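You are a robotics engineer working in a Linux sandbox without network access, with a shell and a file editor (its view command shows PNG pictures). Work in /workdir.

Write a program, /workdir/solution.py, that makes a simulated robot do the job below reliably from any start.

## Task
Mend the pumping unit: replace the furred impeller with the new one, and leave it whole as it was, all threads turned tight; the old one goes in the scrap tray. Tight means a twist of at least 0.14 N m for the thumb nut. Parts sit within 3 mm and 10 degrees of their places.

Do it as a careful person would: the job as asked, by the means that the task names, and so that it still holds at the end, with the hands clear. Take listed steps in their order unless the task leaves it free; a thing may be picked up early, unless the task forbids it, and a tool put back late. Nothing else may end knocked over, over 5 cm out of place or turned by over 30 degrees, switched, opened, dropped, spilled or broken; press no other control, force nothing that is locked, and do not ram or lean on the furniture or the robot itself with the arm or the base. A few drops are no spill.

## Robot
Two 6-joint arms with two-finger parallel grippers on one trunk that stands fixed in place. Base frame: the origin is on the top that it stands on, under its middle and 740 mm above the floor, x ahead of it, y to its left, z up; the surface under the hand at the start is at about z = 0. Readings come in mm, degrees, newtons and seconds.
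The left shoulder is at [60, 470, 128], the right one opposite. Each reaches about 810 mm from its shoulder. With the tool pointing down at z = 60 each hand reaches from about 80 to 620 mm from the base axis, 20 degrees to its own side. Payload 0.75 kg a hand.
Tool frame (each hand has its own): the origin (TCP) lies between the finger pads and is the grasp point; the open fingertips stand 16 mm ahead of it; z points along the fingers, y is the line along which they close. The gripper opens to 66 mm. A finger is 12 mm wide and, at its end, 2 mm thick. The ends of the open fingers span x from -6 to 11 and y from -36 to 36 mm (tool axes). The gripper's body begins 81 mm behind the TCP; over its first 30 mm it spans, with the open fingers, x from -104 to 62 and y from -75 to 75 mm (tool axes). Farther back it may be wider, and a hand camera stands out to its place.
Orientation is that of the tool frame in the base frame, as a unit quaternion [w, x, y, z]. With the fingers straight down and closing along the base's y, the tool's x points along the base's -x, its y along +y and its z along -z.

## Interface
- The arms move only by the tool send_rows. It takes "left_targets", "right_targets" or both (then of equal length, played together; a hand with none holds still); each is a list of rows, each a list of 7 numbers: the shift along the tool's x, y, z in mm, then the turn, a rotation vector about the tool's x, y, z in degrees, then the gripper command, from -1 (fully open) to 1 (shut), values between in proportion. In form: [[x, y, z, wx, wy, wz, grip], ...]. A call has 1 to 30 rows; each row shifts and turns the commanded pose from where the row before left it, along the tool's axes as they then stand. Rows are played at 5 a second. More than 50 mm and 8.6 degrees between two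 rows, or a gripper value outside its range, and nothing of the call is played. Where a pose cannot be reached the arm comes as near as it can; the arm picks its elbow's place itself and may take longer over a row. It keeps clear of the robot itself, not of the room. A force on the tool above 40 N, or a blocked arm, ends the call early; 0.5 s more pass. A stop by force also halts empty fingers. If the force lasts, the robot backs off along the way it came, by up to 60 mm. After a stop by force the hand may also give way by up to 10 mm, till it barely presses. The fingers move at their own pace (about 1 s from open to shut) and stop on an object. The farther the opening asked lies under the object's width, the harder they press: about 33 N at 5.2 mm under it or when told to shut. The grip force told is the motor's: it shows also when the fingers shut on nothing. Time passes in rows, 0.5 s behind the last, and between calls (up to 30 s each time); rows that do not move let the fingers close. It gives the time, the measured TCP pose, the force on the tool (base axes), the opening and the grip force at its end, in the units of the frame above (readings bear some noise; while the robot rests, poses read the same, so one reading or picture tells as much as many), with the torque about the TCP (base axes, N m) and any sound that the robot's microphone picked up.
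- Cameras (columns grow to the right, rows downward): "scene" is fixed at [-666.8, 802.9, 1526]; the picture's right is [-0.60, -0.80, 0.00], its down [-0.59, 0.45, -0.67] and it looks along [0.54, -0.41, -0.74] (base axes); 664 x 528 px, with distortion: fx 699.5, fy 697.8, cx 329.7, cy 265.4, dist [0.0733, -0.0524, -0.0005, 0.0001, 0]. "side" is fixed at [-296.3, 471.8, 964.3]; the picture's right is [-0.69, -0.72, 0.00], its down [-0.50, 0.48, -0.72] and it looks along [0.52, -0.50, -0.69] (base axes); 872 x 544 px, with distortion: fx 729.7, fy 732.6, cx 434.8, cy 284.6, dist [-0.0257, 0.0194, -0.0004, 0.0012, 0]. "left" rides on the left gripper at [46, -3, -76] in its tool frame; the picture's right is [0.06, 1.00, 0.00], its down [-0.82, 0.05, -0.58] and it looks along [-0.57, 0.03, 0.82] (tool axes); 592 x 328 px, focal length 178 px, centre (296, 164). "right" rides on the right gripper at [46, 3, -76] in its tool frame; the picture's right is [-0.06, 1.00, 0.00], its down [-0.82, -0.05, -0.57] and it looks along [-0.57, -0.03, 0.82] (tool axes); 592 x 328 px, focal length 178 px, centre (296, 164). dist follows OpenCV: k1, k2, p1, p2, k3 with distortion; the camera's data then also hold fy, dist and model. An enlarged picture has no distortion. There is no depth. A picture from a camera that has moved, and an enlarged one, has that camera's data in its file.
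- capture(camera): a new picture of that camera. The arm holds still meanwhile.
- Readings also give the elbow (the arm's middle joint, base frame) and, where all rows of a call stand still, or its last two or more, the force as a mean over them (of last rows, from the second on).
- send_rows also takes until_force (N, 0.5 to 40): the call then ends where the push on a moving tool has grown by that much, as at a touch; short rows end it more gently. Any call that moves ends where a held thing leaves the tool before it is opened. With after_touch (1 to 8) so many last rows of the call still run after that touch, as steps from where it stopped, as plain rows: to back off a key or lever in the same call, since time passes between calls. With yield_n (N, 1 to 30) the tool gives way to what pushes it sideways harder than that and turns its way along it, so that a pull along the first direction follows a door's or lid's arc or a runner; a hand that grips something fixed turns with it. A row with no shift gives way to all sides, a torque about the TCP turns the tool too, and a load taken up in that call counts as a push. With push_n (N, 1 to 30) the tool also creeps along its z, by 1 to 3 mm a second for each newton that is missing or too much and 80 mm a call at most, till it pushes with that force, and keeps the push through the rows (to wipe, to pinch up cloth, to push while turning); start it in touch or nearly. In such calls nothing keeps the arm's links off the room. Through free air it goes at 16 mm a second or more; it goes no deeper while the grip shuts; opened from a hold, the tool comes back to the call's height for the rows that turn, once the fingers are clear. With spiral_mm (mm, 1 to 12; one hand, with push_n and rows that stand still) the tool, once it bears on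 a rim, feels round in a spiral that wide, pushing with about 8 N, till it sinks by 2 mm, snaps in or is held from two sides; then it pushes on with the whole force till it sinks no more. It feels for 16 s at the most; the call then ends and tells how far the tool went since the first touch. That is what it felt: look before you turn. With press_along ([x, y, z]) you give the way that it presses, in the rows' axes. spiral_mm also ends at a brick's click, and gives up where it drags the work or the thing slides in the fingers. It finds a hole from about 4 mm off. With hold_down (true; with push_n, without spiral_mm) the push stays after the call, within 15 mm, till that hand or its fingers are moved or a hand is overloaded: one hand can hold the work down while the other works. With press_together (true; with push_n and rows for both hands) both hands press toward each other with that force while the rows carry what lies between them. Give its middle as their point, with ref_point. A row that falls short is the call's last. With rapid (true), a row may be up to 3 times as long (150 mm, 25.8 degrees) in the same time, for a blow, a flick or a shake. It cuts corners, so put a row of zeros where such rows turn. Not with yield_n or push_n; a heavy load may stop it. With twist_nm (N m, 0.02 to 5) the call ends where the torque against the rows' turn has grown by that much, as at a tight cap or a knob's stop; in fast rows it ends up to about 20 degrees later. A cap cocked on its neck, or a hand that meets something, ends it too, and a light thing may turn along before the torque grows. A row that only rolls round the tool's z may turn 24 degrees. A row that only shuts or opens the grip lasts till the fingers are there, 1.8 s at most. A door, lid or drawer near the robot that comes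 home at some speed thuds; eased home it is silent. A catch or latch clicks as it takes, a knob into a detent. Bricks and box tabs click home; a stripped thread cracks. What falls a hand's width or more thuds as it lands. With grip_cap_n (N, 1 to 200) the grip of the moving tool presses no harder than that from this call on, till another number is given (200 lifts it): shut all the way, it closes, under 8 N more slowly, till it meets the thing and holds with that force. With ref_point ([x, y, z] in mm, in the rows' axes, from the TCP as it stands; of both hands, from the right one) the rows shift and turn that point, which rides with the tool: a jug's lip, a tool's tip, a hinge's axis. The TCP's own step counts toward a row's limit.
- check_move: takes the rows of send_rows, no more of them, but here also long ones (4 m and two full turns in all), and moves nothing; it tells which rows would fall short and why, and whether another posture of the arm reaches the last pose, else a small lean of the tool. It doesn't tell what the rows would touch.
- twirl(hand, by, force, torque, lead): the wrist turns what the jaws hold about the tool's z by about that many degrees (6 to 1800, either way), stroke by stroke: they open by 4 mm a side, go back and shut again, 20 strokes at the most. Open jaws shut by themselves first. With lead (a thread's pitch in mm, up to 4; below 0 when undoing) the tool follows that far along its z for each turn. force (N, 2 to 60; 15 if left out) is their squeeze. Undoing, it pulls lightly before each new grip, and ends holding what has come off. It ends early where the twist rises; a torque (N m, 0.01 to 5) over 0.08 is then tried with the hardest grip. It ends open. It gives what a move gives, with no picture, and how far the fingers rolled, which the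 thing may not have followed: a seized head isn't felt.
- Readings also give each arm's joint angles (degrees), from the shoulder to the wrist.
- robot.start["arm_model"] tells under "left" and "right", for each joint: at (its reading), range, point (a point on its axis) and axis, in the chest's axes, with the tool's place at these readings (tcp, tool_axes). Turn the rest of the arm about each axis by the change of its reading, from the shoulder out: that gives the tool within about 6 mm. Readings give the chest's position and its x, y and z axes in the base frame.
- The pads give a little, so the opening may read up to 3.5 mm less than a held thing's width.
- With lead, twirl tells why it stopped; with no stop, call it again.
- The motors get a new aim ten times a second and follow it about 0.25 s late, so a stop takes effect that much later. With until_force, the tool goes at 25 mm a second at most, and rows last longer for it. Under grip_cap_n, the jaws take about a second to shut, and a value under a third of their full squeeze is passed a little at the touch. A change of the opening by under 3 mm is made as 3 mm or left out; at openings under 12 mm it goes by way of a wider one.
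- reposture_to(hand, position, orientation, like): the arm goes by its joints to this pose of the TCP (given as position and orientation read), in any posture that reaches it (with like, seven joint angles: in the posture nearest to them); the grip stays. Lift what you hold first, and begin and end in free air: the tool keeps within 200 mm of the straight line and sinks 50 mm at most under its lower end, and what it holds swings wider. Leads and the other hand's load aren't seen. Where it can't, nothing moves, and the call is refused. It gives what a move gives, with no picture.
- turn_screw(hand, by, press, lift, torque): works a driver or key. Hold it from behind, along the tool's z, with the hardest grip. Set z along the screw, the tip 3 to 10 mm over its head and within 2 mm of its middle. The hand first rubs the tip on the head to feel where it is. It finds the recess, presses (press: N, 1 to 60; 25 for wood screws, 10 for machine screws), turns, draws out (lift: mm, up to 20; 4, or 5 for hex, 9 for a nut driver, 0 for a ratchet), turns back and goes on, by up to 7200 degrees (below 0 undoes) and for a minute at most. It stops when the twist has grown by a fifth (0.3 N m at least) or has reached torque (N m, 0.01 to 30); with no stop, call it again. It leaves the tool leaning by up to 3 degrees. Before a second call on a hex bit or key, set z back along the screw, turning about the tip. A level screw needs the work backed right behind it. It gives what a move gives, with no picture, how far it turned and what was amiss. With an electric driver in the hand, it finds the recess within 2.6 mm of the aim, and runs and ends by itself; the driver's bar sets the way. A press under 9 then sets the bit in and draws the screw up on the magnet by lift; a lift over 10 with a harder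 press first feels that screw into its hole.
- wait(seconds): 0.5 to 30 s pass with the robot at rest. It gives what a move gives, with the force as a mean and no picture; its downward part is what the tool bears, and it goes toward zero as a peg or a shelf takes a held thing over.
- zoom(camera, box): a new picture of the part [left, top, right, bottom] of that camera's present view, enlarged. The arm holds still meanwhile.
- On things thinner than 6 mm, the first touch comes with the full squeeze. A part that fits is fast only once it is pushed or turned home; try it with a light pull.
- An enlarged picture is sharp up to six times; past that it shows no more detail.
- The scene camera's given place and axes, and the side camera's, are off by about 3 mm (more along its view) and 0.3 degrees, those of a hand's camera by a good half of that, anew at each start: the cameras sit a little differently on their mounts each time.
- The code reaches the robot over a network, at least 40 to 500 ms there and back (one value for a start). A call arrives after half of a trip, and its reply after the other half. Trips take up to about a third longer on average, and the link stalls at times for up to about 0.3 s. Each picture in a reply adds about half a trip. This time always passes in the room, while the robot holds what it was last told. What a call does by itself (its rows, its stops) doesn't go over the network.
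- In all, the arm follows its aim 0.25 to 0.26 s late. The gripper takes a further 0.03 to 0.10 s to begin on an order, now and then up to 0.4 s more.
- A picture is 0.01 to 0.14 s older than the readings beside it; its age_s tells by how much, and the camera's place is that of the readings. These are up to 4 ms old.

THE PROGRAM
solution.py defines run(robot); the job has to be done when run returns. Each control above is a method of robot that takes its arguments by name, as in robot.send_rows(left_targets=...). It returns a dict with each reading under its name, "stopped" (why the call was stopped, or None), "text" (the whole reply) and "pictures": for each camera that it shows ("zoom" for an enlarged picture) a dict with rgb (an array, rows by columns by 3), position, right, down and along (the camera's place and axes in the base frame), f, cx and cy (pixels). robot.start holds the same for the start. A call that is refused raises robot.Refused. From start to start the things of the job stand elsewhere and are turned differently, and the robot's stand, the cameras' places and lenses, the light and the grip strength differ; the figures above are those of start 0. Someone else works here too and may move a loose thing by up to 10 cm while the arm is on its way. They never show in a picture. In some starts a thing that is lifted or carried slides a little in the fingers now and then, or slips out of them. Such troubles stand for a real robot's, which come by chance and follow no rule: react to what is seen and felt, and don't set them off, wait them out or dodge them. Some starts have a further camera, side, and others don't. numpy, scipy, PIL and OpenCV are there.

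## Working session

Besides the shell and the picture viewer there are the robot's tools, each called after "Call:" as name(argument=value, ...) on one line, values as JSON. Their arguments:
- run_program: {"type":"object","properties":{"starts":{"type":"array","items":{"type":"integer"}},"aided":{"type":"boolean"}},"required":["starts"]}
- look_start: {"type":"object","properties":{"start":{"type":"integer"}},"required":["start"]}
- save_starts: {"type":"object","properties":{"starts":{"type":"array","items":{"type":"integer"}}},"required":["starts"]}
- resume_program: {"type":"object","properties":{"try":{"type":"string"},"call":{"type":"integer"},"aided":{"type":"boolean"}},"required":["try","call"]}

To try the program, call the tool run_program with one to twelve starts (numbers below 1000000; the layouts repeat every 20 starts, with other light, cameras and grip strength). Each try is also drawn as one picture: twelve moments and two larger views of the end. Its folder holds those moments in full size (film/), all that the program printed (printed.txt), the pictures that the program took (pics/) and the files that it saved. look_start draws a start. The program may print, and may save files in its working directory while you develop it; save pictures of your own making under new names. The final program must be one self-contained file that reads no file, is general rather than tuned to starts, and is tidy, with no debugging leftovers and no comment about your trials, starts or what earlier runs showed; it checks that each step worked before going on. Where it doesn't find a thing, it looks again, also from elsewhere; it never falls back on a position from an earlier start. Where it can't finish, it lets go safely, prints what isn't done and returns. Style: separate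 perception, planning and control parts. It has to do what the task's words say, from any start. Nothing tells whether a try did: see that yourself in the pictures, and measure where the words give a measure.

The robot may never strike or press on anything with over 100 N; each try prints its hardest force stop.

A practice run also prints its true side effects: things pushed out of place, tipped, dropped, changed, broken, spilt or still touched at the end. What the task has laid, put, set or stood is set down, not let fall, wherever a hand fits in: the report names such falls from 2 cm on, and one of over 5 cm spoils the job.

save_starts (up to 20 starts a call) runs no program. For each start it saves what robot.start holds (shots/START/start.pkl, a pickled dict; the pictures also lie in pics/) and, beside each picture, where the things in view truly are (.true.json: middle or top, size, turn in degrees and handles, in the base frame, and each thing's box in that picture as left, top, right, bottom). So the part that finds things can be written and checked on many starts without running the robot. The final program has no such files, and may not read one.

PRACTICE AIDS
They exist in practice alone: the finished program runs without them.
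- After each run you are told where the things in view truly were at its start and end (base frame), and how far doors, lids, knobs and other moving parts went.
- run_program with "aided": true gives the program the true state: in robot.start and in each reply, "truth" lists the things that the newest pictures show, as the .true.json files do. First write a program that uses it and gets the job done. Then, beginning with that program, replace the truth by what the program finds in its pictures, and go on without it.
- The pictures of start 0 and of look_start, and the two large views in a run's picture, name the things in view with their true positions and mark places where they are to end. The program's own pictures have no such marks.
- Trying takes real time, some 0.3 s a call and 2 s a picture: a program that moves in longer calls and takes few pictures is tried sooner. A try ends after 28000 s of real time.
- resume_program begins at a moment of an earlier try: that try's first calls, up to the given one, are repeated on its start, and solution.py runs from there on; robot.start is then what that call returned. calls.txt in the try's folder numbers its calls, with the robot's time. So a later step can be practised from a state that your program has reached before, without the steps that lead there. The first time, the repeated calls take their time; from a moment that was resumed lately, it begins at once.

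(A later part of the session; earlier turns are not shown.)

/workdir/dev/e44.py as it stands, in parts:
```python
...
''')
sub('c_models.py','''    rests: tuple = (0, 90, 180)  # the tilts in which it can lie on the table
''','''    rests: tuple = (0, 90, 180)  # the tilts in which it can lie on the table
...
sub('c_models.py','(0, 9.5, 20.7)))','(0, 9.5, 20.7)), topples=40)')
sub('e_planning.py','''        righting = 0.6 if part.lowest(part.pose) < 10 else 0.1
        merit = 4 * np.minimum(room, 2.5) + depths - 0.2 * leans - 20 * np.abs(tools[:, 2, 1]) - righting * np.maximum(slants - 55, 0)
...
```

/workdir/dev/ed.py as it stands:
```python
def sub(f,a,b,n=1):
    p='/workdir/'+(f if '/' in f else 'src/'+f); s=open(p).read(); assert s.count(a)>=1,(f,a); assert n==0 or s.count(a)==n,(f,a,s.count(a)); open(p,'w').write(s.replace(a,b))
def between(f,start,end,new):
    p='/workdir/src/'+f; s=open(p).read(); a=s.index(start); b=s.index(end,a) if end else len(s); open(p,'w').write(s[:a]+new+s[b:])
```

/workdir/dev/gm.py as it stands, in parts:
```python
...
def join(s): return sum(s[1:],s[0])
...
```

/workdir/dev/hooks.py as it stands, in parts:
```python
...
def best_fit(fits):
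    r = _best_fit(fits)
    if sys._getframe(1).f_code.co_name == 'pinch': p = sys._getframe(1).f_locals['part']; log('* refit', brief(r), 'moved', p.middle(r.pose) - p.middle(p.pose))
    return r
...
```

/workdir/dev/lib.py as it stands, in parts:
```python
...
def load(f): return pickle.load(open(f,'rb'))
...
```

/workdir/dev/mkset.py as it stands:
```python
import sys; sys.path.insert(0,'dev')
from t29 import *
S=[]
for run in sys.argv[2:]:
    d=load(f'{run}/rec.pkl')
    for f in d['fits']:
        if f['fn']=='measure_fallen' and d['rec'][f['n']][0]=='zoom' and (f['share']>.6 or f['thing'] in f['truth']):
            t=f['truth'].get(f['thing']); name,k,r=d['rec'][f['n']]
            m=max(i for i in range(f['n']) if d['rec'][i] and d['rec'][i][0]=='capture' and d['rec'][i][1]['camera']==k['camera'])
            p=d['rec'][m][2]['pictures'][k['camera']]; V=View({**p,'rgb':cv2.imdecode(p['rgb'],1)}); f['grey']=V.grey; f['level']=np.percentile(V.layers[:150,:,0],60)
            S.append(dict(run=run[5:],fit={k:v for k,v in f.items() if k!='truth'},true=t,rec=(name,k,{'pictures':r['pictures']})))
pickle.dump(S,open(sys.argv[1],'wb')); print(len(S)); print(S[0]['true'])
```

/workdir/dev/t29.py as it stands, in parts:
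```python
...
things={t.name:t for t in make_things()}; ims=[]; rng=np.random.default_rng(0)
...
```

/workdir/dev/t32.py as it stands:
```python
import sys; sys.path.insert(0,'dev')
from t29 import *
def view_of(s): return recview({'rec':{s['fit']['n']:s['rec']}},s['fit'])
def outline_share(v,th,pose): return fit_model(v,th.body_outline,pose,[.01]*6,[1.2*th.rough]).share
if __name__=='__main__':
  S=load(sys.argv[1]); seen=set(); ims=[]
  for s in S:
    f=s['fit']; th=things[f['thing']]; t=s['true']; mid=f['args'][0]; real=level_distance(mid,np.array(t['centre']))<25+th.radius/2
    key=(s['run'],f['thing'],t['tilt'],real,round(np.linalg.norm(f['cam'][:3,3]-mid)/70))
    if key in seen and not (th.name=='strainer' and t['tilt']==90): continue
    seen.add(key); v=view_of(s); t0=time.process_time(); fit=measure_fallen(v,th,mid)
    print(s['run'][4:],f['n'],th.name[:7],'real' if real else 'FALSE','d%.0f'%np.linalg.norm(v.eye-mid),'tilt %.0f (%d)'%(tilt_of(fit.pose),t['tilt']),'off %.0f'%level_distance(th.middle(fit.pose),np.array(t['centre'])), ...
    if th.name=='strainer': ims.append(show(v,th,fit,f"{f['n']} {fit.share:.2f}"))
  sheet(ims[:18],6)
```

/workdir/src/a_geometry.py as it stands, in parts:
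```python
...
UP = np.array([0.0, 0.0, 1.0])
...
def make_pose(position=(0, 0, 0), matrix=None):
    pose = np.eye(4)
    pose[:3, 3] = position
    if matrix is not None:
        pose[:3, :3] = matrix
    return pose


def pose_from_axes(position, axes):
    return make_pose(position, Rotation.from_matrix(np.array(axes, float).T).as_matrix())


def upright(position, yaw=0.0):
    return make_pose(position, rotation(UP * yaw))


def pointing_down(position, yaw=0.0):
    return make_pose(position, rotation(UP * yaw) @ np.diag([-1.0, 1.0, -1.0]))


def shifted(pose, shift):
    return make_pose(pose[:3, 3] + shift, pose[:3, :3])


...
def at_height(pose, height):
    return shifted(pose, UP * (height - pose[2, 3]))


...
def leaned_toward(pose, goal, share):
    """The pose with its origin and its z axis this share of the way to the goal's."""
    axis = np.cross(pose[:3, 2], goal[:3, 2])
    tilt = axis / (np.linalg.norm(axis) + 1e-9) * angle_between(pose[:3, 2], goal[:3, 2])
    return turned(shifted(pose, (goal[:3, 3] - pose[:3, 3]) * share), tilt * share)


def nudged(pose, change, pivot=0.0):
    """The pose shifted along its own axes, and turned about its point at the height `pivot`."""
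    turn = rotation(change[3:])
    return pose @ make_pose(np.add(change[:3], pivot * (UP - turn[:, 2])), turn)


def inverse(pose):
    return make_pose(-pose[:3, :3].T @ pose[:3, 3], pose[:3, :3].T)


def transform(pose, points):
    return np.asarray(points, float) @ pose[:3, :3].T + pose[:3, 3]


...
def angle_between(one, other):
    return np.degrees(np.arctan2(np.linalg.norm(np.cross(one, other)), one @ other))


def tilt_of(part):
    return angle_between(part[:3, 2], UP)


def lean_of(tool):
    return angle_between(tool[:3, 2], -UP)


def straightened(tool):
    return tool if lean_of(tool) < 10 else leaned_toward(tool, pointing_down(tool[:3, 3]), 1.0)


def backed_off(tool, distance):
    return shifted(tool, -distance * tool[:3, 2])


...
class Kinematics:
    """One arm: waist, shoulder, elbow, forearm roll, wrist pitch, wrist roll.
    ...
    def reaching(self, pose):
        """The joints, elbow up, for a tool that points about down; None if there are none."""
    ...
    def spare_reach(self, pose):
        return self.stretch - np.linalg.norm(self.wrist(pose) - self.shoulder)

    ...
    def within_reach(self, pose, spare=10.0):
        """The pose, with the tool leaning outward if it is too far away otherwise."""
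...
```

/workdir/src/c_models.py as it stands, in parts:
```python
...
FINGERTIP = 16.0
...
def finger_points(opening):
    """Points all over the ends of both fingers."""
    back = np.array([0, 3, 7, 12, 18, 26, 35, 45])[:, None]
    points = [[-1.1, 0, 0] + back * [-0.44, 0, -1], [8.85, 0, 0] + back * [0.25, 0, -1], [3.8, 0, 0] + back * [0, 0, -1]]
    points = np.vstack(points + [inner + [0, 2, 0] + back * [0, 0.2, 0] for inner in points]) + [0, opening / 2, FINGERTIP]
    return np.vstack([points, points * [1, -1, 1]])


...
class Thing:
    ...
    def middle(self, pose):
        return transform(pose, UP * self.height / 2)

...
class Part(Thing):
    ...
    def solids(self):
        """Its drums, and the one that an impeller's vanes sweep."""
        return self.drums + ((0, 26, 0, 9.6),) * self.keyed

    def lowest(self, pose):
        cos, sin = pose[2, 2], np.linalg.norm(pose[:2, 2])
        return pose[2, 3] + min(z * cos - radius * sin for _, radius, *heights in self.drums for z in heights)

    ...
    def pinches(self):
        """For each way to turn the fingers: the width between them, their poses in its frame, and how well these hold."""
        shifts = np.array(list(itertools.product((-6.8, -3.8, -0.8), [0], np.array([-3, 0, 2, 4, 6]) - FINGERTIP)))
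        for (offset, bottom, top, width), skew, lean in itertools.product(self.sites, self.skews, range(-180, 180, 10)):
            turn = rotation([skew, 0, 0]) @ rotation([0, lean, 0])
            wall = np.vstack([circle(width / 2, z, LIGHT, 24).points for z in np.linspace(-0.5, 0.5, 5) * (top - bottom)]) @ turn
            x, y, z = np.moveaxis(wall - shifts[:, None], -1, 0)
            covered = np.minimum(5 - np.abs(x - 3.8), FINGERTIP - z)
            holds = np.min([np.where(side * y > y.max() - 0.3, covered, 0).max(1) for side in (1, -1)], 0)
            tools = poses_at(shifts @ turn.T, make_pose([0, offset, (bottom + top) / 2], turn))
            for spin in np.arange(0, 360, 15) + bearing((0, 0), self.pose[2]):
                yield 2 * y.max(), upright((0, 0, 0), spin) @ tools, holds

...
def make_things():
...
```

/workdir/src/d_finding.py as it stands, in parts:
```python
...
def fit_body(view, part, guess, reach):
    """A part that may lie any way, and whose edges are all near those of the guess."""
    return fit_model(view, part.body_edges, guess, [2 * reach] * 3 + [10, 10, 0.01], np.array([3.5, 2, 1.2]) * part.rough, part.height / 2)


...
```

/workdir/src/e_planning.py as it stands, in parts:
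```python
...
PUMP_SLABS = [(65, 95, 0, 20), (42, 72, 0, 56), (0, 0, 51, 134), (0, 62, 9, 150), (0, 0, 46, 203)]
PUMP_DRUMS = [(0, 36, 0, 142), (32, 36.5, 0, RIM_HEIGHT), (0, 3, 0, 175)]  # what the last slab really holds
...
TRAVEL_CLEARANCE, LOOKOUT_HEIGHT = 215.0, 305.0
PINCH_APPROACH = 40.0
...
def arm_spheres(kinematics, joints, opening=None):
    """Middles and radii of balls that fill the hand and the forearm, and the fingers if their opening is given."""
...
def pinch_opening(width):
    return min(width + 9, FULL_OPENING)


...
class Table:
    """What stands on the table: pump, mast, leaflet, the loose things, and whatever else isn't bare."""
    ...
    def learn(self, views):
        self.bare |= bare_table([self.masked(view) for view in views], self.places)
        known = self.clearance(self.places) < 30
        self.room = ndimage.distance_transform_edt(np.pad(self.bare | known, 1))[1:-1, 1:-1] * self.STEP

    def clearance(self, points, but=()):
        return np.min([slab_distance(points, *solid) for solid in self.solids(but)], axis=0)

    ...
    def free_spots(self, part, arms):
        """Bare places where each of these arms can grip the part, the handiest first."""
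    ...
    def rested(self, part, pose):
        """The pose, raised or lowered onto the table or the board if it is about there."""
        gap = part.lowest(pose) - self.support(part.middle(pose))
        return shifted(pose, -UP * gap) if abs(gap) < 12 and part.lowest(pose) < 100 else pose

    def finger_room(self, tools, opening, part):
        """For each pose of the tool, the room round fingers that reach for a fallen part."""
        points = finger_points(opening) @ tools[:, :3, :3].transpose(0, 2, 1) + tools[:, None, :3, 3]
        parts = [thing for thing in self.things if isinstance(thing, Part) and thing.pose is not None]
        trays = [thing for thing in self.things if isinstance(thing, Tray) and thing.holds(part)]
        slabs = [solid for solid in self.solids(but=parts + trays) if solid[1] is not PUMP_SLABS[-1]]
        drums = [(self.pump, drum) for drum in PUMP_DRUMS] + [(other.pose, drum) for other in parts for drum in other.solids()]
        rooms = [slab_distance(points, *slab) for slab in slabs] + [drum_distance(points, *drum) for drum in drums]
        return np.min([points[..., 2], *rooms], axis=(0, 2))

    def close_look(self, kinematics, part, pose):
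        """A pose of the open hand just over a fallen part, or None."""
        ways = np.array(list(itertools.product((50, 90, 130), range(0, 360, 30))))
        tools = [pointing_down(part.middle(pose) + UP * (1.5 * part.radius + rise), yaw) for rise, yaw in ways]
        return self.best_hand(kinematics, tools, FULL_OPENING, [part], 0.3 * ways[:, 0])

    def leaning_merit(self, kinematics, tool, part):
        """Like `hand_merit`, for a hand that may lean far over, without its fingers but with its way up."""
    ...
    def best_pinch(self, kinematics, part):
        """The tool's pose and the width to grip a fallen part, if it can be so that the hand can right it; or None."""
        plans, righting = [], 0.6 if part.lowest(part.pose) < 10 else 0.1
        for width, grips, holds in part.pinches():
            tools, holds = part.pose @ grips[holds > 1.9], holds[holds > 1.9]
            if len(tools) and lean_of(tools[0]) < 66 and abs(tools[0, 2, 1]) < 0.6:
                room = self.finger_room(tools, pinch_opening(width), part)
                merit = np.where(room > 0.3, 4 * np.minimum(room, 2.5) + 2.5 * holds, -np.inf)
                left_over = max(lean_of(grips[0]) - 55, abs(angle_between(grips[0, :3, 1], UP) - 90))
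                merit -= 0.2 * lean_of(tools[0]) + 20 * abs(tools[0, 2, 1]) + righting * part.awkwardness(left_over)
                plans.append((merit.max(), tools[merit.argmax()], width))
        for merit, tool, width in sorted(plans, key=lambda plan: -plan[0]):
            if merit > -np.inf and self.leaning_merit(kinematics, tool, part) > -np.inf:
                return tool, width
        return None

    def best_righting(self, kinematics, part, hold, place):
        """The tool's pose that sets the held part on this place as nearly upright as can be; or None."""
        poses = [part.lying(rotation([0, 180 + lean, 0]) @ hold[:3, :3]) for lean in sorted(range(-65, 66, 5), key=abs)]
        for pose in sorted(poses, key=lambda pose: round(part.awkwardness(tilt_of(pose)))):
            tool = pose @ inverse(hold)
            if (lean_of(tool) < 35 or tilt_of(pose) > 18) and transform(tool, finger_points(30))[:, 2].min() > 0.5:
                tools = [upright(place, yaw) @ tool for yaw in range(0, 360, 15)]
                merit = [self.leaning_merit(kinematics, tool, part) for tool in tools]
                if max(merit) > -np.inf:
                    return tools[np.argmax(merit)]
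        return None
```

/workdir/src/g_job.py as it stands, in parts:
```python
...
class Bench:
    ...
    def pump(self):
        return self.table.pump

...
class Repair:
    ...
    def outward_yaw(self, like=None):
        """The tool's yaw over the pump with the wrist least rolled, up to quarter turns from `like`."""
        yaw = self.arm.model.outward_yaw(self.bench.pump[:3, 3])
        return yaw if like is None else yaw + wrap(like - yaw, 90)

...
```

```bash
cd /workdir; python3 dev/rec.py '044_*' | cut -c1-420
```

```text
== 044_start2
62 inlet: [81 z24 t180 0.92/209 T 371,127 z0 t180] w20.0 L50 s130 ->80 [117 z24 t180 0.88/200 T 247,268 z0 t180] w20.0 L50 s130 ->80 [147 z24 t180 0.94/213] w20.0 L50 s130 ->80 [177 z24 t180 0.93/211] w20.0 L50 s130 ->80 [207 z24 t180 0.87/199] w20.0 L50 s130 ->80 [237 z24 t179 0.97/221] w20.0 L49 s130 ->80 = True TRUE [312.0, 173.0] z0.0 y-59.0 t0
324 thumb: [341 z157 t90 0.99/121 T 213,35 z140 t91] w21.0 L20 s70 ->25 [375 z9 t177 0.94/120] w21.0 L27 s150 ->95 [406 z12 t92 0.90/103 T 272,306 z-3 t90] w21.0 L12 s80 ->85 [437 z9 t93 0.97/114 T 263,301 z-3 t90] w21.0 L13 s80 ->40 = True TRUE [276.0, 304.0] z0.0 y-135.0 t0
483 thumb: [524 z3 t84 0.82/81 T 206,203 z-3 t90] !is out of reac [535 z4 t76 0.83/91 T 206,203 z-3 t90] !is out of reac = False TRUE [206.0, 203.0] z-3.0 y-95.0 t90
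== 044_start3
65 inlet: [86 z24 t180 0.94/214 T 98,81 z0 t180] w20.0 L50 s130 ->80 = True TRUE [35.0, 178.0] z0.0 y57.0 t0
179 thumb: [198 z144 t2 0.92/115 T 215,114 z144 t1] w21.0 L2 s0 ->0 = True TRUE [352.0, 196.0] z0.0 y-87.0 t0
247 thumb: [266 z154 t87 0.92/109 T 185,89 z142 t92] !is out of reac [281 z157 t92 0.99/110 T 185,89 z142 t92] w12.000000000000002 L2 s90 ->90 [312 z12 t92 1.00/80 T 351,196 z-4 t90] w21.0 L12 s80 ->85 [346 z8 t87 0.94/118 T 349,199 z-4 t90] w21.0 L7 s80 ->85 [379 z8 t87 0.95/119 T 353,200 z-4 t90] w21.0 L7 s80 ->30 = True TRUE [353.0, 192.0] z0.0 y-21.0 t0
430 thumb: [448 z156 t85 0.98/96 T 216,115 z141 t93] w21.0 L5 s80 !slipped out of [477 z155 t83 0.94/101 T 215,113 z140 t93] w21.0 L3 s80 !slipped out of = False TRUE [217.0, 114.0] z139.0 y140.0 t94
== 044_start4
66 inlet: [86 z24 t179 0.92/209 T 315,131 z0 t180] w20.0 L29 s150 ->100 [117 z25 t180 0.90/203 T 145,292 z0 t180] w20.0 L50 s130 ->80 = True TRUE [82.0, 241.0] z0.0 y-95.0 t0
209 thumb: [313 z166 t141 0.88/113 T 189,84 z145 t147] w24.103882668658045 L9 s148 ->103 [347 z11 t90 0.99/120 T 79,146 z-3 t90] w24.103882668658045 L10 s81 ->85 [378 z9 t89 0.97/116 T 83,146 z-3 t90] w24.103882668658045 L9 s81 ->34 = True TRUE [75.0, 149.0] z0.0 y-4.0 t0
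426 thumb: [442 z20 t0 0.00/0] !is out of reac [452 z11 t175 0.96/121] w21.0 L29 s150 ->95 [486 z10 t90 0.99/119 T 75,145 z-4 t90] w24.103882668658045 L10 s81 ->85 [524 z9 t88 0.99/123 T 82,148 z-4 t90] w24.103882668658045 L9 s81 ->34 = True TRUE [76.0, 149.0] z0.0 y27.0 t0
576 thumb: [603 z12 t176 0.97/121 T 194,-176 z0 t180] w21.0 L34 s150 ->105 [635 z11 t89 1.00/121 T 77,148 z-3 t90] w24.103882668658045 L10 s81 ->85 [669 z8 t89 0.98/119 T 80,145 z-3 t90] w21.0 L9 s80 ->30 = True TRUE [74.0, 145.0] z0.0 y-178.0 t0
733 furre: = True TRUE [266.0, 608.0] z0.0 y-140.0 t0
796 new: [813 z23 t179 1.00/72 T 291,184 z0 t180] w52.0 L21 s160 ->130 [845 z23 t152 0.89/81 T 366,133 z-19 t135] w52.0 L22 s130 !isn't where it [861 z23 t136 0.88/80 T 366,133 z-19 t135] w52.0 L26 s110 ->80 [891 z22 t136 0.98/100 T 368,156 z-19 t135] w52.0 L36 s100 ->70 = True TRUE [387.0, 95.0] z0.0 y161.0 t0
== 044_start5
67 inlet: [87 z25 t180 0.96/220 T 60,191 z0 t180] w20.0 L50 s130 ->80 = True TRUE [277.0, 245.0] z0.0 y97.0 t0
175 thumb: [192 z156 t89 0.99/121 T 165,34 z141 t91] w21.0 L1 s90 ->85 [227 z7 t88 0.94/120 T 288,355 z-3 t90] w21.0 L18 s70 ->30 = True TRUE [293.0, 365.0] z0.0 y82.0 t0
273 thumb: [307 z147 t35 0.94/123 T 139,34 z144 t33] !is out of reac [323 z147 t34 0.90/118 T 139,34 z144 t33] !is out of reac = False TRUE [139.0, 34.0] z144.0 y-9.0 t33
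== 044_start6
63 inlet: [80 z-5 t0 0.00/0 T 487,95 z0 t180] w20.0 L40 s140 ->90 [113 z25 t180 0.92/207 T 143,244 z0 t180] w20.0 L50 s130 ->80 [144 z25 t180 0.92/208 T 137,240 z0 t180] w20.0 L50 s130 ->80 = True TRUE [145.0, 141.0] z0.0 y-88.0 t0
234 thumb: [251 z155 t89 0.90/109 T 313,86 z141 t91] !is out of reac [264 z20 t0 0.00/0 T 313,86 z141 t91] !is out of reac = False TRUE [313.0, 86.0] z141.0 y-167.0 t91
== 044_start9
67 inlet: [146 z45 t52 0.87/155 T 338,171 z15 t53] w41.3 L33 s20 ->0 = True TRUE [156.0, 137.0] z0.0 y-1.0 t0
236 thumb: !is nowhere to  !is nowhere to  = False TRUE [709.0, 383.0] z-3.0 y-128.0 t90
```

```bash
cd /workdir && cat dev/L; cat dev/t34.py | head -20; dev/L 044_start3 446 476 | cut -c1-210; dev/L 044_start6 236 266 | cut -c1-200
```

```text
#!/bin/bash
# L runglob from to [grep-v pattern]
grep -v '^ \[' /workdir/runs/$1/log.txt | awk -v a=$2 -v b=$3 '$1>=a && $1<=b' | sed 's/stops so far: [0-9]*, the hardest at [0-9]* N//' | grep -v "!! *$\|set_opening\|relax\|sight_pump\|measure_hold\|let_go${4:+\|$4}" | sed 's/  */ /g' | cut -c1-150
import sys; sys.path.insert(0,'dev')
from t32 import *
ims=[]
for a in sys.argv[1:]:
    run,ns=a.split(':'); d=load(f'runs/{run}/rec.pkl')
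    for n in map(int,ns.split(',')):
        f=[f for f in d['fits'] if f['n']<=n and f['thing']][-1]; th=things[f['thing']]; v=recview(d,f); pose=f['pose']
        im=overlay(v,pose,th.body_edges,reach=1.2); c=th.middle(pose); r=int(48*v.focal[0]/np.linalg.norm(c-v.eye)); x,y=np.clip(v.project(c),0,v.size).astype(int)
        im=cv2.resize(np.pad(im,((r,r),(r,r),(0,0)))[y:y+2*r,x:x+2*r],(380,380)); cv2.putText(im,f"{run[9:]}:{f['n']} t{tilt_of(pose):.0f} {f['share']:.2f}",(3,14),0,.5,(0,255,255),1); ims.append(im)
sheet(ims,5)
 446 1104.8 * measure_fallen thumb nut <296.0 284.0 2.5 y-0.0 t0.0> -> <296.0 284.0 2.5 y-0.0 t0.0> 0.00/0 TRUE [216.0, 115.0] z141.0 y142.0 t93
 447 1123.5 move l err [ 0.3 0.9 2. 0.1 -0.2 -0.2] at <208.1 119.7 261.5 y-60.2 t179.8> F[ 0.1 -1.8 4.2] tw -0.02 o 66.0 q6 -7 
 447 1123.5 examine left thumb nut <212.9 122.7 152.2 y33.7 t83.5>
 448 1123.5 * measure_fallen thumb nut <212.9 122.7 152.2 y33.7 t83.5> -> <213.9 122.7 156.3 y-137.8 t85.1> 0.98/96 TRUE [216.0, 115.0] z141.0 y142.0 
 448 1123.5 turn_up thumb nut
 448 1123.5 best_pinch <202.8 113.6 168.2 y-140.6 t174.9> w21.0 slant 80
 448 1123.5 pinch left thumb nut <202.8 113.6 168.2 y-140.6 t174.9> 21.00
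 450 1139.1 move l err [ 1.1 -1.2 -0.6 0. -0. 0.7] at <201.2 110.1 207.4 y-139.9 t174.9> F[ 0.8 -1.6 4.3] tw 0.07 o 30.0 q6 69 
 451 1139.1 * refit <213.4 122.4 155.7 y-135.0 t84.5> 0.95/105 moved [-0.3 -0.6 -0.6]
 452 1142.2 move l err [-0.2 0.3 -0.7 0.1 0.1 -0.2] at <200.9 112.2 186.9 y-140.8 t174.9> F[ 0.6 -3.7 3.7] tw 0.01 o 30.0 q6 69 
 453 1144.7 move l err [-0.2 -0.6 2.1 -0.1 0.1 -0.4] at <202.3 112.4 169.7 y-141.0 t175.0> F[-1.3 -2.1 11.6] tw -0.01 o 29.4 q6 69 
 456 1149.2 settle l err [-0.3 -0.2 1.9 -2. -0.8 -0.6] at <202.3 112.9 169.5 y-141.1 t175.1> F[ 1.6 -8.9 5.7] tw -0.00 o 30.1 q6 69 
 457 1151.1 move l err [ 0.7 -1.2 4.9 -1. -0.3 0.3] at <203.4 111.9 170.6 y-140.2 t175.2> F[-2.9 8.2 -3.8] tw -0.00 o 30.0 q6 69 
 459 1153.7 shut l 200.00 at <204.0 111.6 172.0 y-140.2 t175.0> F[-2.4 7. 0.2] tw -0.00 o 20.0 q6 69 
 460 1155.9 !! stopped in row 6 (left hand): the held thing left the tool; the commanded pose is now the measured one
 461 1157.1 move raised Trouble('the thumb nut slipped out of the fingers')
 461 1157.1 pinch raised Trouble('the thumb nut slipped out of the fingers')
 461 1157.1 turn_up raised Trouble('the thumb nut slipped out of the fingers')
 461 1157.1 recover raised Trouble('the thumb nut slipped out of the fingers')
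 461 1157.1 clear_hands
 462 1159.4 move l err [ 0.4 -1.4 -0.1 -0.5 -0.1 0.1] at <205.1 109.1 244.9 y-140.1 t175.2> F[-1.5 4. -5.4] tw -0.01 o 0.0 q6 70 
 462 1159.4 inspect thumb nut
 462 1159.4 hover left thumb nut <193.3 102.8 182.5 y-70.6 t180.0>
 464 1164.5 move l err [-0.3 1.2 0.5 0.5 -0.1 -0.3] at <193.1 104.0 214.5 y-70.9 t179.5> F[ 0.5 -1.8 4.1] tw -0.01 o 34.0 q6 1 
 465 1164.5 * pump top off by [ 0. 0.1 -0. ] y-0.2 t0.4> 0.91/164
 466 1164.5 * measure_on_pump thumb nut <193.2 103.3 163.0 y-137.2 t0.0> -> <193.0 103.1 163.7 y-137.2 t0.2> 0.46/43 TRUE [215.0, 113.0] z140.0 y140.0
 466 1164.5 recover thumb nut
 466 1164.5 find thumb nut
 466 1164.5 look_for_fallen left thumb nut [210.8 115.3 0. ]
 468 1168.4 move l err [ 0.2 -0.5 -1.5 -0.3 0. 0.1] at <193.2 103.5 229.5 y-70.5 t179.6> F[-3.2 7.5 -4.9] tw 0.02 o 66.0 q6 0 
 469 1170.5 move l err [-0.9 0.7 -0.6 -0.2 0. 0.1] at <198.5 143.7 304.4 y-67.4 t179.8> F[-0.5 0. -5.4] tw 0.01 o 66.0 q6 0 
 470 1170.5 likely_falls [204. 116. 161.] [208. 104. 161.] [292. 280. 9.] [136. 172. 26.7] [228. 244. 9.]
 470 1170.5 examine left thumb nut <204.0 116.0 154.5 y-0.0 t0.0>
 471 1170.5 * measure_fallen thumb nut <204.0 116.0 154.5 y-0.0 t0.0> -> <204.7 118.6 150.1 y-4.8 t39.6> 0.89/118 TRUE [215.0, 113.0] z140.0 y140.0 t9
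 471 1170.5 examine left thumb nut <208.0 104.0 154.5 y-0.0 t0.0>
 472 1170.5 * measure_fallen thumb nut <208.0 104.0 154.5 y-0.0 t0.0> -> <211.4 110.6 152.3 y-48.0 t86.3> 0.90/113 TRUE [215.0, 113.0] z140.0 y140.0 t
 472 1170.5 examine left thumb nut <292.0 280.0 2.5 y-0.0 t0.0>
 473 1170.5 * measure_fallen thumb nut <292.0 280.0 2.5 y-0.0 t0.0> -> <292.0 280.0 2.5 y-0.0 t0.0> 0.00/0 TRUE [215.0, 113.0] z140.0 y140.0 t93
 473 1170.5 examine left thumb nut <136.0 172.0 20.2 y-0.0 t0.0>
 474 1170.5 * measure_fallen thumb nut <136.0 172.0 20.2 y-0.0 t0.0> -> <136.0 172.0 20.2 y-0.0 t0.0> 0.00/0 TRUE [215.0, 113.0] z140.0 y140.0 t93
 474 1170.5 examine left thumb nut <228.0 244.0 2.5 y-0.0 t0.0>
 475 1170.5 * measure_fallen thumb nut <228.0 244.0 2.5 y-0.0 t0.0> -> <228.0 244.0 2.5 y-0.0 t0.0> 0.00/0 TRUE [215.0, 113.0] z140.0 y140.0 t93
 476 1188.1 move l err [1.1 0.5 3.4 0.2 0.1 0.2] at <208.7 116.4 262.5 y-59.8 t179.7> F[ 0.8 -1. 3.9] tw -0.08 o 66.0 q6 -7 
 476 1188.1 examine left thumb nut <211.4 110.6 152.3 y-48.0 t86.3>
 237 644.9 shut l at <299.7 82.9 234.8 y-56.7 t179.6> F[-0.9 1.6 -1.3] tw 0.03 o 0.0 q6 1 
 237 644.9 inspect thumb nut
 237 644.9 hover left thumb nut <296.3 97.1 182.5 y-56.7 t180.0>
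 239 648.6 move l err [-0.7 -0.5 -0.5 -0. 0.1 -0.1] at <295.6 96.7 213.5 y-56.8 t179.9> F[ 6.6 -10.3 3.5] tw 0.00 o 34.0 q6 1 
 240 648.6 * pump top off by [-0.1 -0.1 0.2] y0.5 t0.4> 0.88/183
 241 648.6 * measure_on_pump thumb nut <296.0 97.5 163.0 y159.2 t0.0> -> <296.0 97.7 162.9 y159.2 t0.3> 0.54/50 TRUE [313.0, 86.0] z141.0 y-167.0 t91
 241 648.6 recover thumb nut
 241 648.6 find thumb nut
 241 648.6 look_for_fallen left thumb nut [299.1 83.6 0. ]
 243 653.9 move l err [-0.1 1.7 0.4 -0.1 -0.3 -0. ] at <282.8 110.6 305.4 y-57.4 t179.7> F[-5.3 9.1 -6.9] tw 0.01 o 66.1 q6 1 
 244 653.9 likely_falls [304. 84. 161.] [308. 100. 161.] [324. 184. 26.7] [240. 164. 26.7] [348. 168. 26.7]
 244 653.9 examine left thumb nut <304.0 84.0 154.5 y-0.0 t0.0>
 245 653.9 * measure_fallen thumb nut <304.0 84.0 154.5 y-0.0 t0.0> -> <309.4 77.4 151.1 y-49.2 t88.7> 0.88/111 TRUE [313.0, 86.0] z141.0 y-167.0 t91
 245 653.9 examine left thumb nut <308.0 100.0 154.5 y-0.0 t0.0>
 246 653.9 * measure_fallen thumb nut <308.0 100.0 154.5 y-0.0 t0.0> -> <309.1 78.3 152.2 y97.0 t88.9> 0.90/112 TRUE [313.0, 86.0] z141.0 y-167.0 t91
 246 653.9 examine left thumb nut <324.0 184.0 20.2 y-0.0 t0.0>
 247 653.9 * measure_fallen thumb nut <324.0 184.0 20.2 y-0.0 t0.0> -> <324.0 184.0 20.2 y-0.0 t0.0> 0.00/0 TRUE [313.0, 86.0] z141.0 y-167.0 t91
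 247 653.9 examine left thumb nut <240.0 164.0 20.2 y-0.0 t0.0>
 248 653.9 * measure_fallen thumb nut <240.0 164.0 20.2 y-0.0 t0.0> -> <240.0 164.0 20.2 y-0.0 t0.0> 0.00/0 TRUE [313.0, 86.0] z141.0 y-167.0 t91
 248 653.9 examine left thumb nut <348.0 168.0 20.2 y-0.0 t0.0>
 249 653.9 * measure_fallen thumb nut <348.0 168.0 20.2 y-0.0 t0.0> -> <348.0 168.0 20.2 y-0.0 t0.0> 0.00/0 TRUE [313.0, 86.0] z141.0 y-167.0 t91
 250 682.4 move l err [ 0.9 -1.5 1.3 -0.2 -0. -0.1] at <309.0 83.3 260.1 y-60.1 t179.8> F[-2.6 3. -0.2] tw 0.01 o 66.1 q6 5 
 250 682.4 examine left thumb nut <309.1 78.3 152.2 y97.0 t88.9>
 251 682.4 * measure_fallen thumb nut <309.1 78.3 152.2 y97.0 t88.9> -> <309.2 77.9 155.4 y4.4 t88.9> 0.90/109 TRUE [313.0, 86.0] z141.0 y-167.0 t91
 251 682.4 turn_up thumb nut
 251 682.4 best_pinch None
 251 682.4 best_pinch None
 251 682.4 turn_up raised Trouble('the thumb nut is out of reach')
 251 682.4 recover raised Trouble('the thumb nut is out of reach')
 251 682.4 clear_hands
 251 682.4 inspect thumb nut
 251 682.4 hover left thumb nut <296.3 97.1 182.5 y-56.7 t180.0>
 253 699.4 move l err [ 1.8 0. -0.8 0.3 -0. -0.2] at <298.1 97.2 230.2 y-56.9 t179.7> F[ 7.2 -10.8 4.3] tw 0.00 o 34.0 q6 2 
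 254 701.6 move l err [ 0.8 -0.5 -0.8 0.2 -0.1 0.2] at <297.1 96.6 213.2 y-56.6 t179.8> F[ 7.5 -10.4 3.6] tw 0.01 o 34.0 q6 1 
 255 701.6 * pump top off by [-0. 0.2 -0. ] y0.4 t0.5> 0.88/183
 256 701.6 * measure_on_pump thumb nut <296.0 97.5 163.0 y4.4 t0.0> -> <296.0 97.5 168.9 y4.4 t0.3> 0.55/51 TRUE [313.0, 86.0] z141.0 y-167.0 t91
 256 701.6 recover thumb nut
 256 701.6 find thumb nut
 256 701.6 look_for_fallen left thumb nut [308.2 84.3 0. ]
 258 706.9 move l err [-0.2 -0. -0.6 -0.5 0.1 0.1] at <291.4 109.3 304.4 y-56.2 t179.5> F[-6.4 9. -7.3] tw 0.03 o 66.1 q6 1 
 259 706.9 likely_falls [308. 84. 161.] [312. 96. 161.] [240. 16. 26.7] [328. 184. 26.7] [240. 164. 26.7]
 259 706.9 examine left thumb nut <308.0 84.0 154.5 y-0.0 t0.0>
 260 706.9 * measure_fallen thumb nut <308.0 84.0 154.5 y-0.0 t0.0> -> <309.1 78.1 154.6 y11.3 t88.9> 0.93/114 TRUE [313.0, 86.0] z141.0 y-167.0 t91
 260 706.9 examine left thumb nut <312.0 96.0 154.5 y-0.0 t0.0>
 261 706.9 * measure_fallen thumb nut <312.0 96.0 154.5 y-0.0 t0.0> -> <308.8 78.2 153.6 y-55.9 t89.1> 0.91/112 TRUE [313.0, 86.0] z141.0 y-167.0 t91
 261 706.9 examine left thumb nut <240.0 16.0 20.2 y-0.0 t0.0>
 262 706.9 * measure_fallen thumb nut <240.0 16.0 20.2 y-0.0 t0.0> -> <240.0 16.0 20.2 y-0.0 t0.0> 0.00/0 TRUE [313.0, 86.0] z141.0 y-167.0 t91
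 262 706.9 examine left thumb nut <328.0 184.0 20.2 y-0.0 t0.0>
 263 706.9 * measure_fallen thumb nut <328.0 184.0 20.2 y-0.0 t0.0> -> <328.0 184.0 20.2 y-0.0 t0.0> 0.00/0 TRUE [313.0, 86.0] z141.0 y-167.0 t91
 263 706.9 examine left thumb nut <240.0 164.0 20.2 y-0.0 t0.0>
 264 706.9 * measure_fallen thumb nut <240.0 164.0 20.2 y-0.0 t0.0> -> <240.0 164.0 20.2 y-0.0 t0.0> 0.00/0 TRUE [313.0, 86.0] z141.0 y-167.0 t91
 264 706.9 turn_up thumb nut
 264 706.9 best_pinch None
 264 706.9 best_pinch None
 264 706.9 turn_up raised Trouble('the thumb nut is out of reach')
 264 706.9 recover raised Trouble('the thumb nut is out of reach')
 264 706.9 fixed_views
 266 706.9 RESULT thumb nut False TRUE [313.0, 86.0] z141.0 y-167.0 t91
```

```bash
cd /workdir && cat > /tmp/e6.py <<'E'
import sys; sys.path.insert(0,'dev')
from ed import *
sub('c_models.py','''        shifts = np.array(list(itertools.product((-6.8, -3.8, -0.8), [0], np.array([-3, 0, 2, 4, 6]) - FINGERTIP)))
''','''        depths = [depth for depth in (-8, -6, -4.5, -3, 0, 2, 4, 6)]
        shifts = np.array(list(itertools.product((-3, 0, 3), (-2.5, 0, 2.5), depths))) - [3.8, 0, FINGERTIP]
'''.replace("        depths = [depth for depth in (-8, -6, -4.5, -3, 0, 2, 4, 6)]\n","").replace("depths","(-8, -6, -4.5, -3, 0, 2, 4, 6)"))
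between('c_models.py','            x, y, z = np.moveaxis(wall','            tools = poses_at','''            x, _, z = np.moveaxis(wall - shifts[:, None], -1, 0)
            covered, reach = np.minimum(5 - np.abs(x - 3.8), FINGERTIP - z), wall[:, 1].max()
            holds = np.min([covered[:, side * wall[:, 1] > reach - 0.3].max(1) for side in (1, -1)], 0) - 0.2 * np.abs(shifts[:, 1])
''')
sub('c_models.py','yield 2 * y.max(), upright','yield 2 * reach, upright')
between('e_planning.py','    def finger_room(self','    def close_look','''    def gauges(self, part):
        """For each solid near a fallen part, and for the part itself, a function that gives points' distance from it."""
        parts = [thing for thing in self.things if isinstance(thing, Part) and thing.pose is not None]
        trays = [thing for thing in self.things if isinstance(thing, Tray) and thing.holds(part)]
        slabs = [solid for solid in self.solids(but=parts + trays) if solid[1] is not PUMP_SLABS[-1]]
        drums = [(self.pump, drum) for drum in PUMP_DRUMS] + [(other.pose, drum) for other in parts for drum in other.solids()]
        gauges = [partial(slab_distance, pose=pose, slab=slab) for pose, slab in slabs]
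        gauges += [partial(drum_distance, pose=pose, drum=drum) for pose, drum in drums] + [lambda points: points[..., 2]]
        return [gauge for gauge in gauges if gauge(part.middle(part.pose)) < part.radius + 45]

''')
between('e_planning.py','        plans, righting = [], 0.6','        for merit, tool, width in sorted(plans','''        plans, gauges, righting = [], self.gauges(part), 0.6 if part.lowest(part.pose) < 10 else 0.05
        for width, grips, holds in part.pinches():
            tools, holds = part.pose @ grips[holds > 1.9], holds[holds > 1.9]
            if len(tools) and lean_of(tools[0]) < 66 and abs(tools[0, 2, 1]) < 0.6:
                points = finger_points(pinch_opening(width)) @ tools[0, :3, :3].T + tools[:, None, :3, 3]
                room = np.min([gauge(points) for gauge in gauges], axis=(0, 2))
                merit = np.where(room > 0.3, 4 * np.minimum(room, 2.5) + 2.5 * holds, -np.inf)
                skew = abs(angle_between(grips[0, :3, 1], UP) - 90)
                lean_to_right = part.radius / 2 + (36 if grips[0, 2, 0] > 0 else 44)
                awkwardness = part.awkwardness(max(lean_of(grips[0]) - lean_to_right, skew))
                merit -= 0.2 * (lean_of(tools[0]) + min(skew, 90 - skew)) + 20 * abs(tools[0, 2, 1]) + righting * awkwardness
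                plans.append((merit.max(), tools[merit.argmax()], width))
''')
sub('e_planning.py','''            if (lean_of(tool) < 35 or tilt_of(pose) > 18) and transform(tool, finger_points(30))[:, 2].min() > 0.5:
                tools = [upright(place, yaw) @ tool for yaw in range(0, 360, 15)]
''','''            rise = max(0, 0.5 - transform(tool, finger_points(30))[:, 2].min())
            if (lean_of(tool) < 35 or tilt_of(pose) > 18) and rise < 5:
                tools = [upright(place + UP * rise, yaw) @ tool for yaw in range(0, 360, 15)]
''')
E
python3 /tmp/e6.py; cat > dev/t41.py <<'E'
# replans a pinch from a recorded fit
import sys; sys.path.insert(0,'dev')
from lib import *
def state(run,n):
    d=load(f'runs/{run}/rec.pkl'); st=d['rec'][0][2]; chest=pose_from_axes(st['chest position'],st['chest axes'])
    s=d['snaps'][max(k for k in d['snaps'] if k<=n)]; th=make_things(); named={t.name:t for t in th}
    for name,(pose,lost) in s['things'].items(): named[name].pose,named[name].lost=pose,lost
    K=[]
    for side in sorted(('left','right'),key=lambda a:a!=s['main']):
        k=Kinematics(st['arm_model'][side],chest); vars(k).update(s['arms'][side]['model']); K.append(k)
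    T=Table(s['table'][0],th); T.bare=np.unpackbits(s['table'][1])[:T.bare.size].reshape(T.bare.shape).astype(bool); T.leaflet=s['leaflet']
    f=[f for f in d['fits'] if f['n']<=n and f['fn']=='measure_fallen' and f['share']>.7][-1]; part=named[f['thing']]; part.pose=T.rested(part,f['pose']); T.learn([])
    return T,K,part
def describe(T,k,part):
    t=time.process_time(); plan=T.best_pinch(k,part)
    if not plan: return 'None'
    tool,w=plan; hold=inverse(tool)@part.pose; pts=transform(tool,finger_points(pinch_opening(w))); rt=next((r for pl in itertools.islice(T.free_spots(part,[k]),12) for r in [T.best_righting(k,part,hold,pl)] if r is not None),None)
    return f"w{w:.1f} lean {lean_of(tool):.0f} slope {tool[2,1]:.2f} room {min(g(pts).min() for g in T.gauges(part)):.1f} at {part.middle(hold)} -> {-1 if rt is None else tilt_of(rt@hold):.0f} L{-1 if rt is None else lean_of(rt):.0f} {time.process_time()-t:.0f}s"
if __name__=='__main__':
  for a in sys.argv[1:]:
    run,ns=a.split(':')
    for n in ns.split(','):
        T,K,part=state(run,int(n)); print(run,n,part.name[:5],part.middle(part.pose)-T.pump[:3,3],'t%.0f'%tilt_of(part.pose),describe(T,K[0],part),flush=True)
E
python3 dev/t41.py 044_start2:81,117,524,535,406 044_start3:266,448,477,312 > /tmp/a.txt & python3 dev/t41.py 044_start5:307,323 044_start6:251,260 044_start4:86,347,813,861 042_start4:496 042_start6:347 042_start10:349; wait; cat /tmp/a.txt
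```

```text
044_start5 307 thumb [-11.52 -16.74 151.92] t35 None
044_start5 323 thumb [-11.41 -17.06 151.99] t34 None
044_start6 251 thumb [ 12.22 -13.19 155.48] t89 w12.0 lean 15 slope 0.02 room 2.3 at [ 3.8  0.  24. ] -> 90 L0 3s
044_start6 260 thumb [ 12.08 -13.03 154.74] t89 w12.0 lean 5 slope 0.02 room 0.7 at [ 6.8  2.5 22. ] -> 90 L0 3s
044_start4 86 inlet [115.43  32.29  12.68] t179 w20.0 lean 40 slope 0.02 room 2.4 at [-3.86 26.   19.55] -> 105 L35 4s
044_start4 347 thumb [-120.83   46.16   11.03] t90 w24.1 lean 10 slope 0.00 room 4.1 at [ 3.8 -0.  10. ] -> 85 L5 3s
044_start4 813 new i [90.9  85.11 10.02] t179 w52.0 lean 11 slope 0.00 room 3.7 at [ 2.24 -0.   18.86] -> 135 L35 3s
044_start4 861 new i [166.24  34.58  13.37] t136 w52.0 lean 26 slope -0.00 room 4.5 at [-4.66 -0.   13.08] -> 80 L30 2s
042_start4 496 thumb [-19.35  -6.44 158.45] t136 w21.0 lean 22 slope 0.35 room 0.6 at [ 0.8 -0.  19. ] -> 95 L55 2s
042_start6 347 thumb [-12.59  15.18 154.11] t147 w21.0 lean 16 slope -0.27 room 0.6 at [ 6.8 -0.  19. ] -> 105 L45 3s
042_start10 349 thumb [-13.37  11.37 145.86] t165 None
044_start2 81 inlet [167.97  78.95  12.39] t180 w20.0 lean 40 slope 0.01 room 2.4 at [ -3.86 -26.    19.55] -> 75 L65 2s
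044_start2 117 inlet [ 41.6  218.11  12.38] t180 w20.0 lean 40 slope -0.00 room 2.4 at [-3.86 26.   19.55] -> 75 L65 2s
044_start2 524 thumb [  4.82 152.57  11.58] t84 w24.1 lean 6 slope 0.04 room 0.3 at [ 3.8  2.5 10. ] -> 85 L5 4s
044_start2 535 thumb [  5.22 152.94  12.17] t77 None
044_start2 406 thumb [ 66.25 257.63  11.23] t92 w21.0 lean 12 slope 0.00 room 4.0 at [ 3.8  0.  10. ] -> 30 L50 2s
044_start3 266 thumb [-15.48 -11.47 154.71] t87 w12.0 lean 3 slope 0.05 room 1.5 at [ 0.8 -0.  22. ] -> 90 L0 3s
044_start3 448 thumb [ 15.71  15.29 156.89] t85 w12.0 lean 5 slope 0.09 room 1.9 at [ 3.8  0.  22. ] -> 90 L0 3s
044_start3 477 thumb [ 14.74  12.81 156.19] t83 w21.0 lean 3 slope 0.00 room 2.1 at [ 6.8  0.  14. ] -> 35 L45 4s
044_start3 312 thumb [149.95  96.2   11.19] t92 w21.0 lean 12 slope 0.00 room 4.0 at [ 3.8 -0.  10. ] -> 85 L5 2s
```

```bash
cd /workdir && cat > dev/t42.py <<'E'
import sys; sys.path.insert(0,'dev')
from t41 import *
T,K,part=state('044_start3',312); k=K[0]; c=part.middle(part.pose); print(k.range.T, c, part.pose[:3,2], k.outward_yaw(c))
def why(tool):
    clear=backed_off(tool,PINCH_APPROACH); high=at_height(straightened(clear),max(clear[2,3],TRAVEL_CLEARANCE+FINGERTIP))
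    for i,pose in enumerate([tool]+[k.within_reach(leaned_toward(clear,high,s)) for s in (0,.3,.6)]):
        j=k.reaching(pose)
        if j is None: return 'ik%d'%i
        if k.spare_reach(pose)<9: return 'sp%d'%i
        if j[4]<25: return 'p%d '%i
        if abs(j[3])>85: return 'r%d '%i
        m,r=arm_spheres(k,j)
        if np.min(T.clearance(m,[part])-r)<9: return 'ob%d'%i
        if np.min(m[:,2]-r)<9: return 'tb%d'%i
    return ' . '
for lean in (-50,-40,-30,-20,20,30,40,50):
    print('%3d'%lean,' '.join(why(nudged(pointing_down(c,k.outward_yaw(c)+yaw),[0,0,0,0,lean,0])@make_pose([-3.8,0,-12])) for yaw in range(-180,180,20)))
E
python3 dev/t42.py; python3 dev/mkset.py dev/set3.pkl runs/044_start* | head -1; cat > dev/t43.py <<'E'
import sys; sys.path.insert(0,'dev')
from t32 import *
S=[s for f in ('set2','set3') for s in load(f'dev/{f}.pkl') if s['fit']['thing']=='thumb nut' and s['fit']['share']>.8 and s['true'] and s['true']['foot_top_z'][0]<3]
S=[s for s in S if np.linalg.norm(s['fit']['cam'][:3,3]-s['fit']['pose'][:3,3])<220 and s['fit']['pose'][2,3]<30]; V=[view_of(s) for s in S]; th=things['thumb nut']
for drums in [((2.85,11,.2,12.8),),((2.85,10.7,.2,12.8),),((2.85,10.4,.2,12.8),),((2.85,10.7,.5,12.5),),((2.85,10.7,0,13),),((2.85,10.5,1,12.5),)]:
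    th.drums=drums; R={}
    for s,v in zip(S,V):
        f=best_fit(fit_body(v,th,shifted(s['fit']['pose'],(v.eye-s['fit']['pose'][:3,3])*d),3) for d in (0,.03,.06)); f=fit_body(v,th,f.pose,3)
        z=th.middle(f.pose)[2]-(11 if s['true']['tilt']==90 else 6.5)
        R.setdefault(s['true']['tilt'],[]).append([z,f.share])
    print(drums,{k:(len(a),np.round(np.mean(a,0),2).tolist(),round(float(np.std(np.array(a)[:,0])),1)) for k,a in sorted(R.items())})
E
python3 dev/t43.py
```

```text
[[-175. -104.    2. -175. -105. -175.]
 [ 175.   70.  178.  175.  126.  175.]] [343.11 199.51  11.19] [ 0.87  0.49 -0.03] -44.34813632558462
-50 ik0 ik1 ob0 ob0 ob0 ob0 ob0 r0  r0  p0  r0  r0  ob0 ob0 ob0 ob0  .  ik1
-40 ik0  .  ob0 ob0 ob0 ob0 ob0 ob0 p0  p0  p0  ob0 ob0 ob0 ob0 ob0  .   . 
-30 ik0  .  ob0 ob0 ob0 ob0 ob0 ob0 p0  p0  p0   .  ob0 ob0 ob0  .   .   . 
-20 ik0  .  ob0 ob0 ob0 ob0 ob0 ob1 ob0 p0  ob0  .   .   .   .   .   .   . 
 20 ik0 ob0 ob0 ob0 ob0 ob0  .   .   .   .   .  ob0 ob0 ob0 ob0 ob0 ob0 ob0
 30 ik0 p0  ob0 ob0 ob0 ob0  .   .   .   .   .  ob0 ob0 ob0 ob0 ob0 ob0 p0 
 40 ik0 p0  ob0 ob0 ob0 ob0 ob0  .   .   .   .  ob0 ob0 ob0 ob0 ob0 ob0 p0 
 50 ik0 r0  r0  ob0 ob0 ob0 ob0 tb0 tb0 tb0 tb0 ob0 ob0 ob0 ob0 ob0 r0  r0 
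475
((2.85, 11, 0.2, 12.8),) {0: (9, [-7.42, 0.88], 1.0), 90: (24, [-1.83, 0.95], 2.2), 180: (6, [-1.28, 0.96], 2.1)}
((2.85, 10.7, 0.2, 12.8),) {0: (9, [-4.16, 0.87], 1.0), 90: (24, [1.11, 0.94], 1.7), 180: (6, [1.14, 0.95], 1.1)}
((2.85, 10.4, 0.2, 12.8),) {0: (9, [-0.57, 0.88], 1.1), 90: (24, [3.45, 0.94], 1.7), 180: (6, [3.42, 0.95], 1.4)}
((2.85, 10.7, 0.5, 12.5),) {0: (9, [-3.39, 0.87], 0.8), 90: (24, [2.37, 0.94], 2.5), 180: (6, [1.91, 0.96], 1.1)}
((2.85, 10.7, 0, 13),) {0: (9, [-4.54, 0.87], 0.9), 90: (24, [-0.63, 0.92], 1.7), 180: (6, [0.52, 0.95], 1.0)}
((2.85, 10.5, 1, 12.5),) {0: (9, [-0.6, 0.88], 0.9), 90: (24, [5.71, 0.94], 2.5), 180: (6, [4.43, 0.97], 1.0)}
```

```bash
cd /workdir && cat > dev/t44.py <<'E'
import sys; sys.path.insert(0,'dev')
from t41 import *
T,K,part=state('044_start2',535); P=T.pump[:3,3]; print(part.middle(part.pose)-P,part.pose[:3,2],[(t.name,t.place-P) for t in T.things[:2]])
G=T.gauges(part); out=[]
for width,grips,holds in part.pinches():
    tools,holds=part.pose@grips[holds>1.9],holds[holds>1.9]
    if len(tools) and lean_of(tools[0])<66 and abs(tools[0,2,1])<.6:
        pts=finger_points(pinch_opening(width))@tools[0,:3,:3].T+tools[:,None,:3,3]; room=np.min([g(pts) for g in G],axis=(0,2))
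        if room.max()>.3: out.append((round(width),round(lean_of(tools[0])),round(room.max(),1),T.leaning_merit(K[0],tools[room.argmax()],part)))
print(len(out),sorted(set(out))[:40])
E
python3 dev/t44.py; python3 dev/t34.py 044_start2:524,535 044_start5:307,323 044_start3:448
```

```text
[  5.22 152.94  12.17] [ 0.97 -0.05  0.23] [('strainer', array([-28.81, 174.29,   0.2 ])), ('inlet cover', array([108.04, 124.99,   0.  ]))]
16 [(21, 3, np.float64(0.4), -inf), (21, 57, np.float64(0.4), -inf), (21, 57, np.float64(0.5), -inf), (24, 23, np.float64(2.6), -inf), (24, 30, np.float64(1.3), -inf), (24, 30, np.float64(1.7), -inf), (24, 33, np.float64(2.9), -inf), (24, 39, np.float64(0.4), -inf), (24, 39, np.float64(1.1), -inf), (24, 43, np.float64(1.1), -inf), (24, 49, np.float64(0.6), -inf), (24, 52, np.float64(2.7), -inf), (24, 58, np.float64(0.6), -inf), (24, 59, np.float64(1.5), -inf), (24, 62, np.float64(0.8), -inf), (24, 62, np.float64(3.2), -inf)]
```

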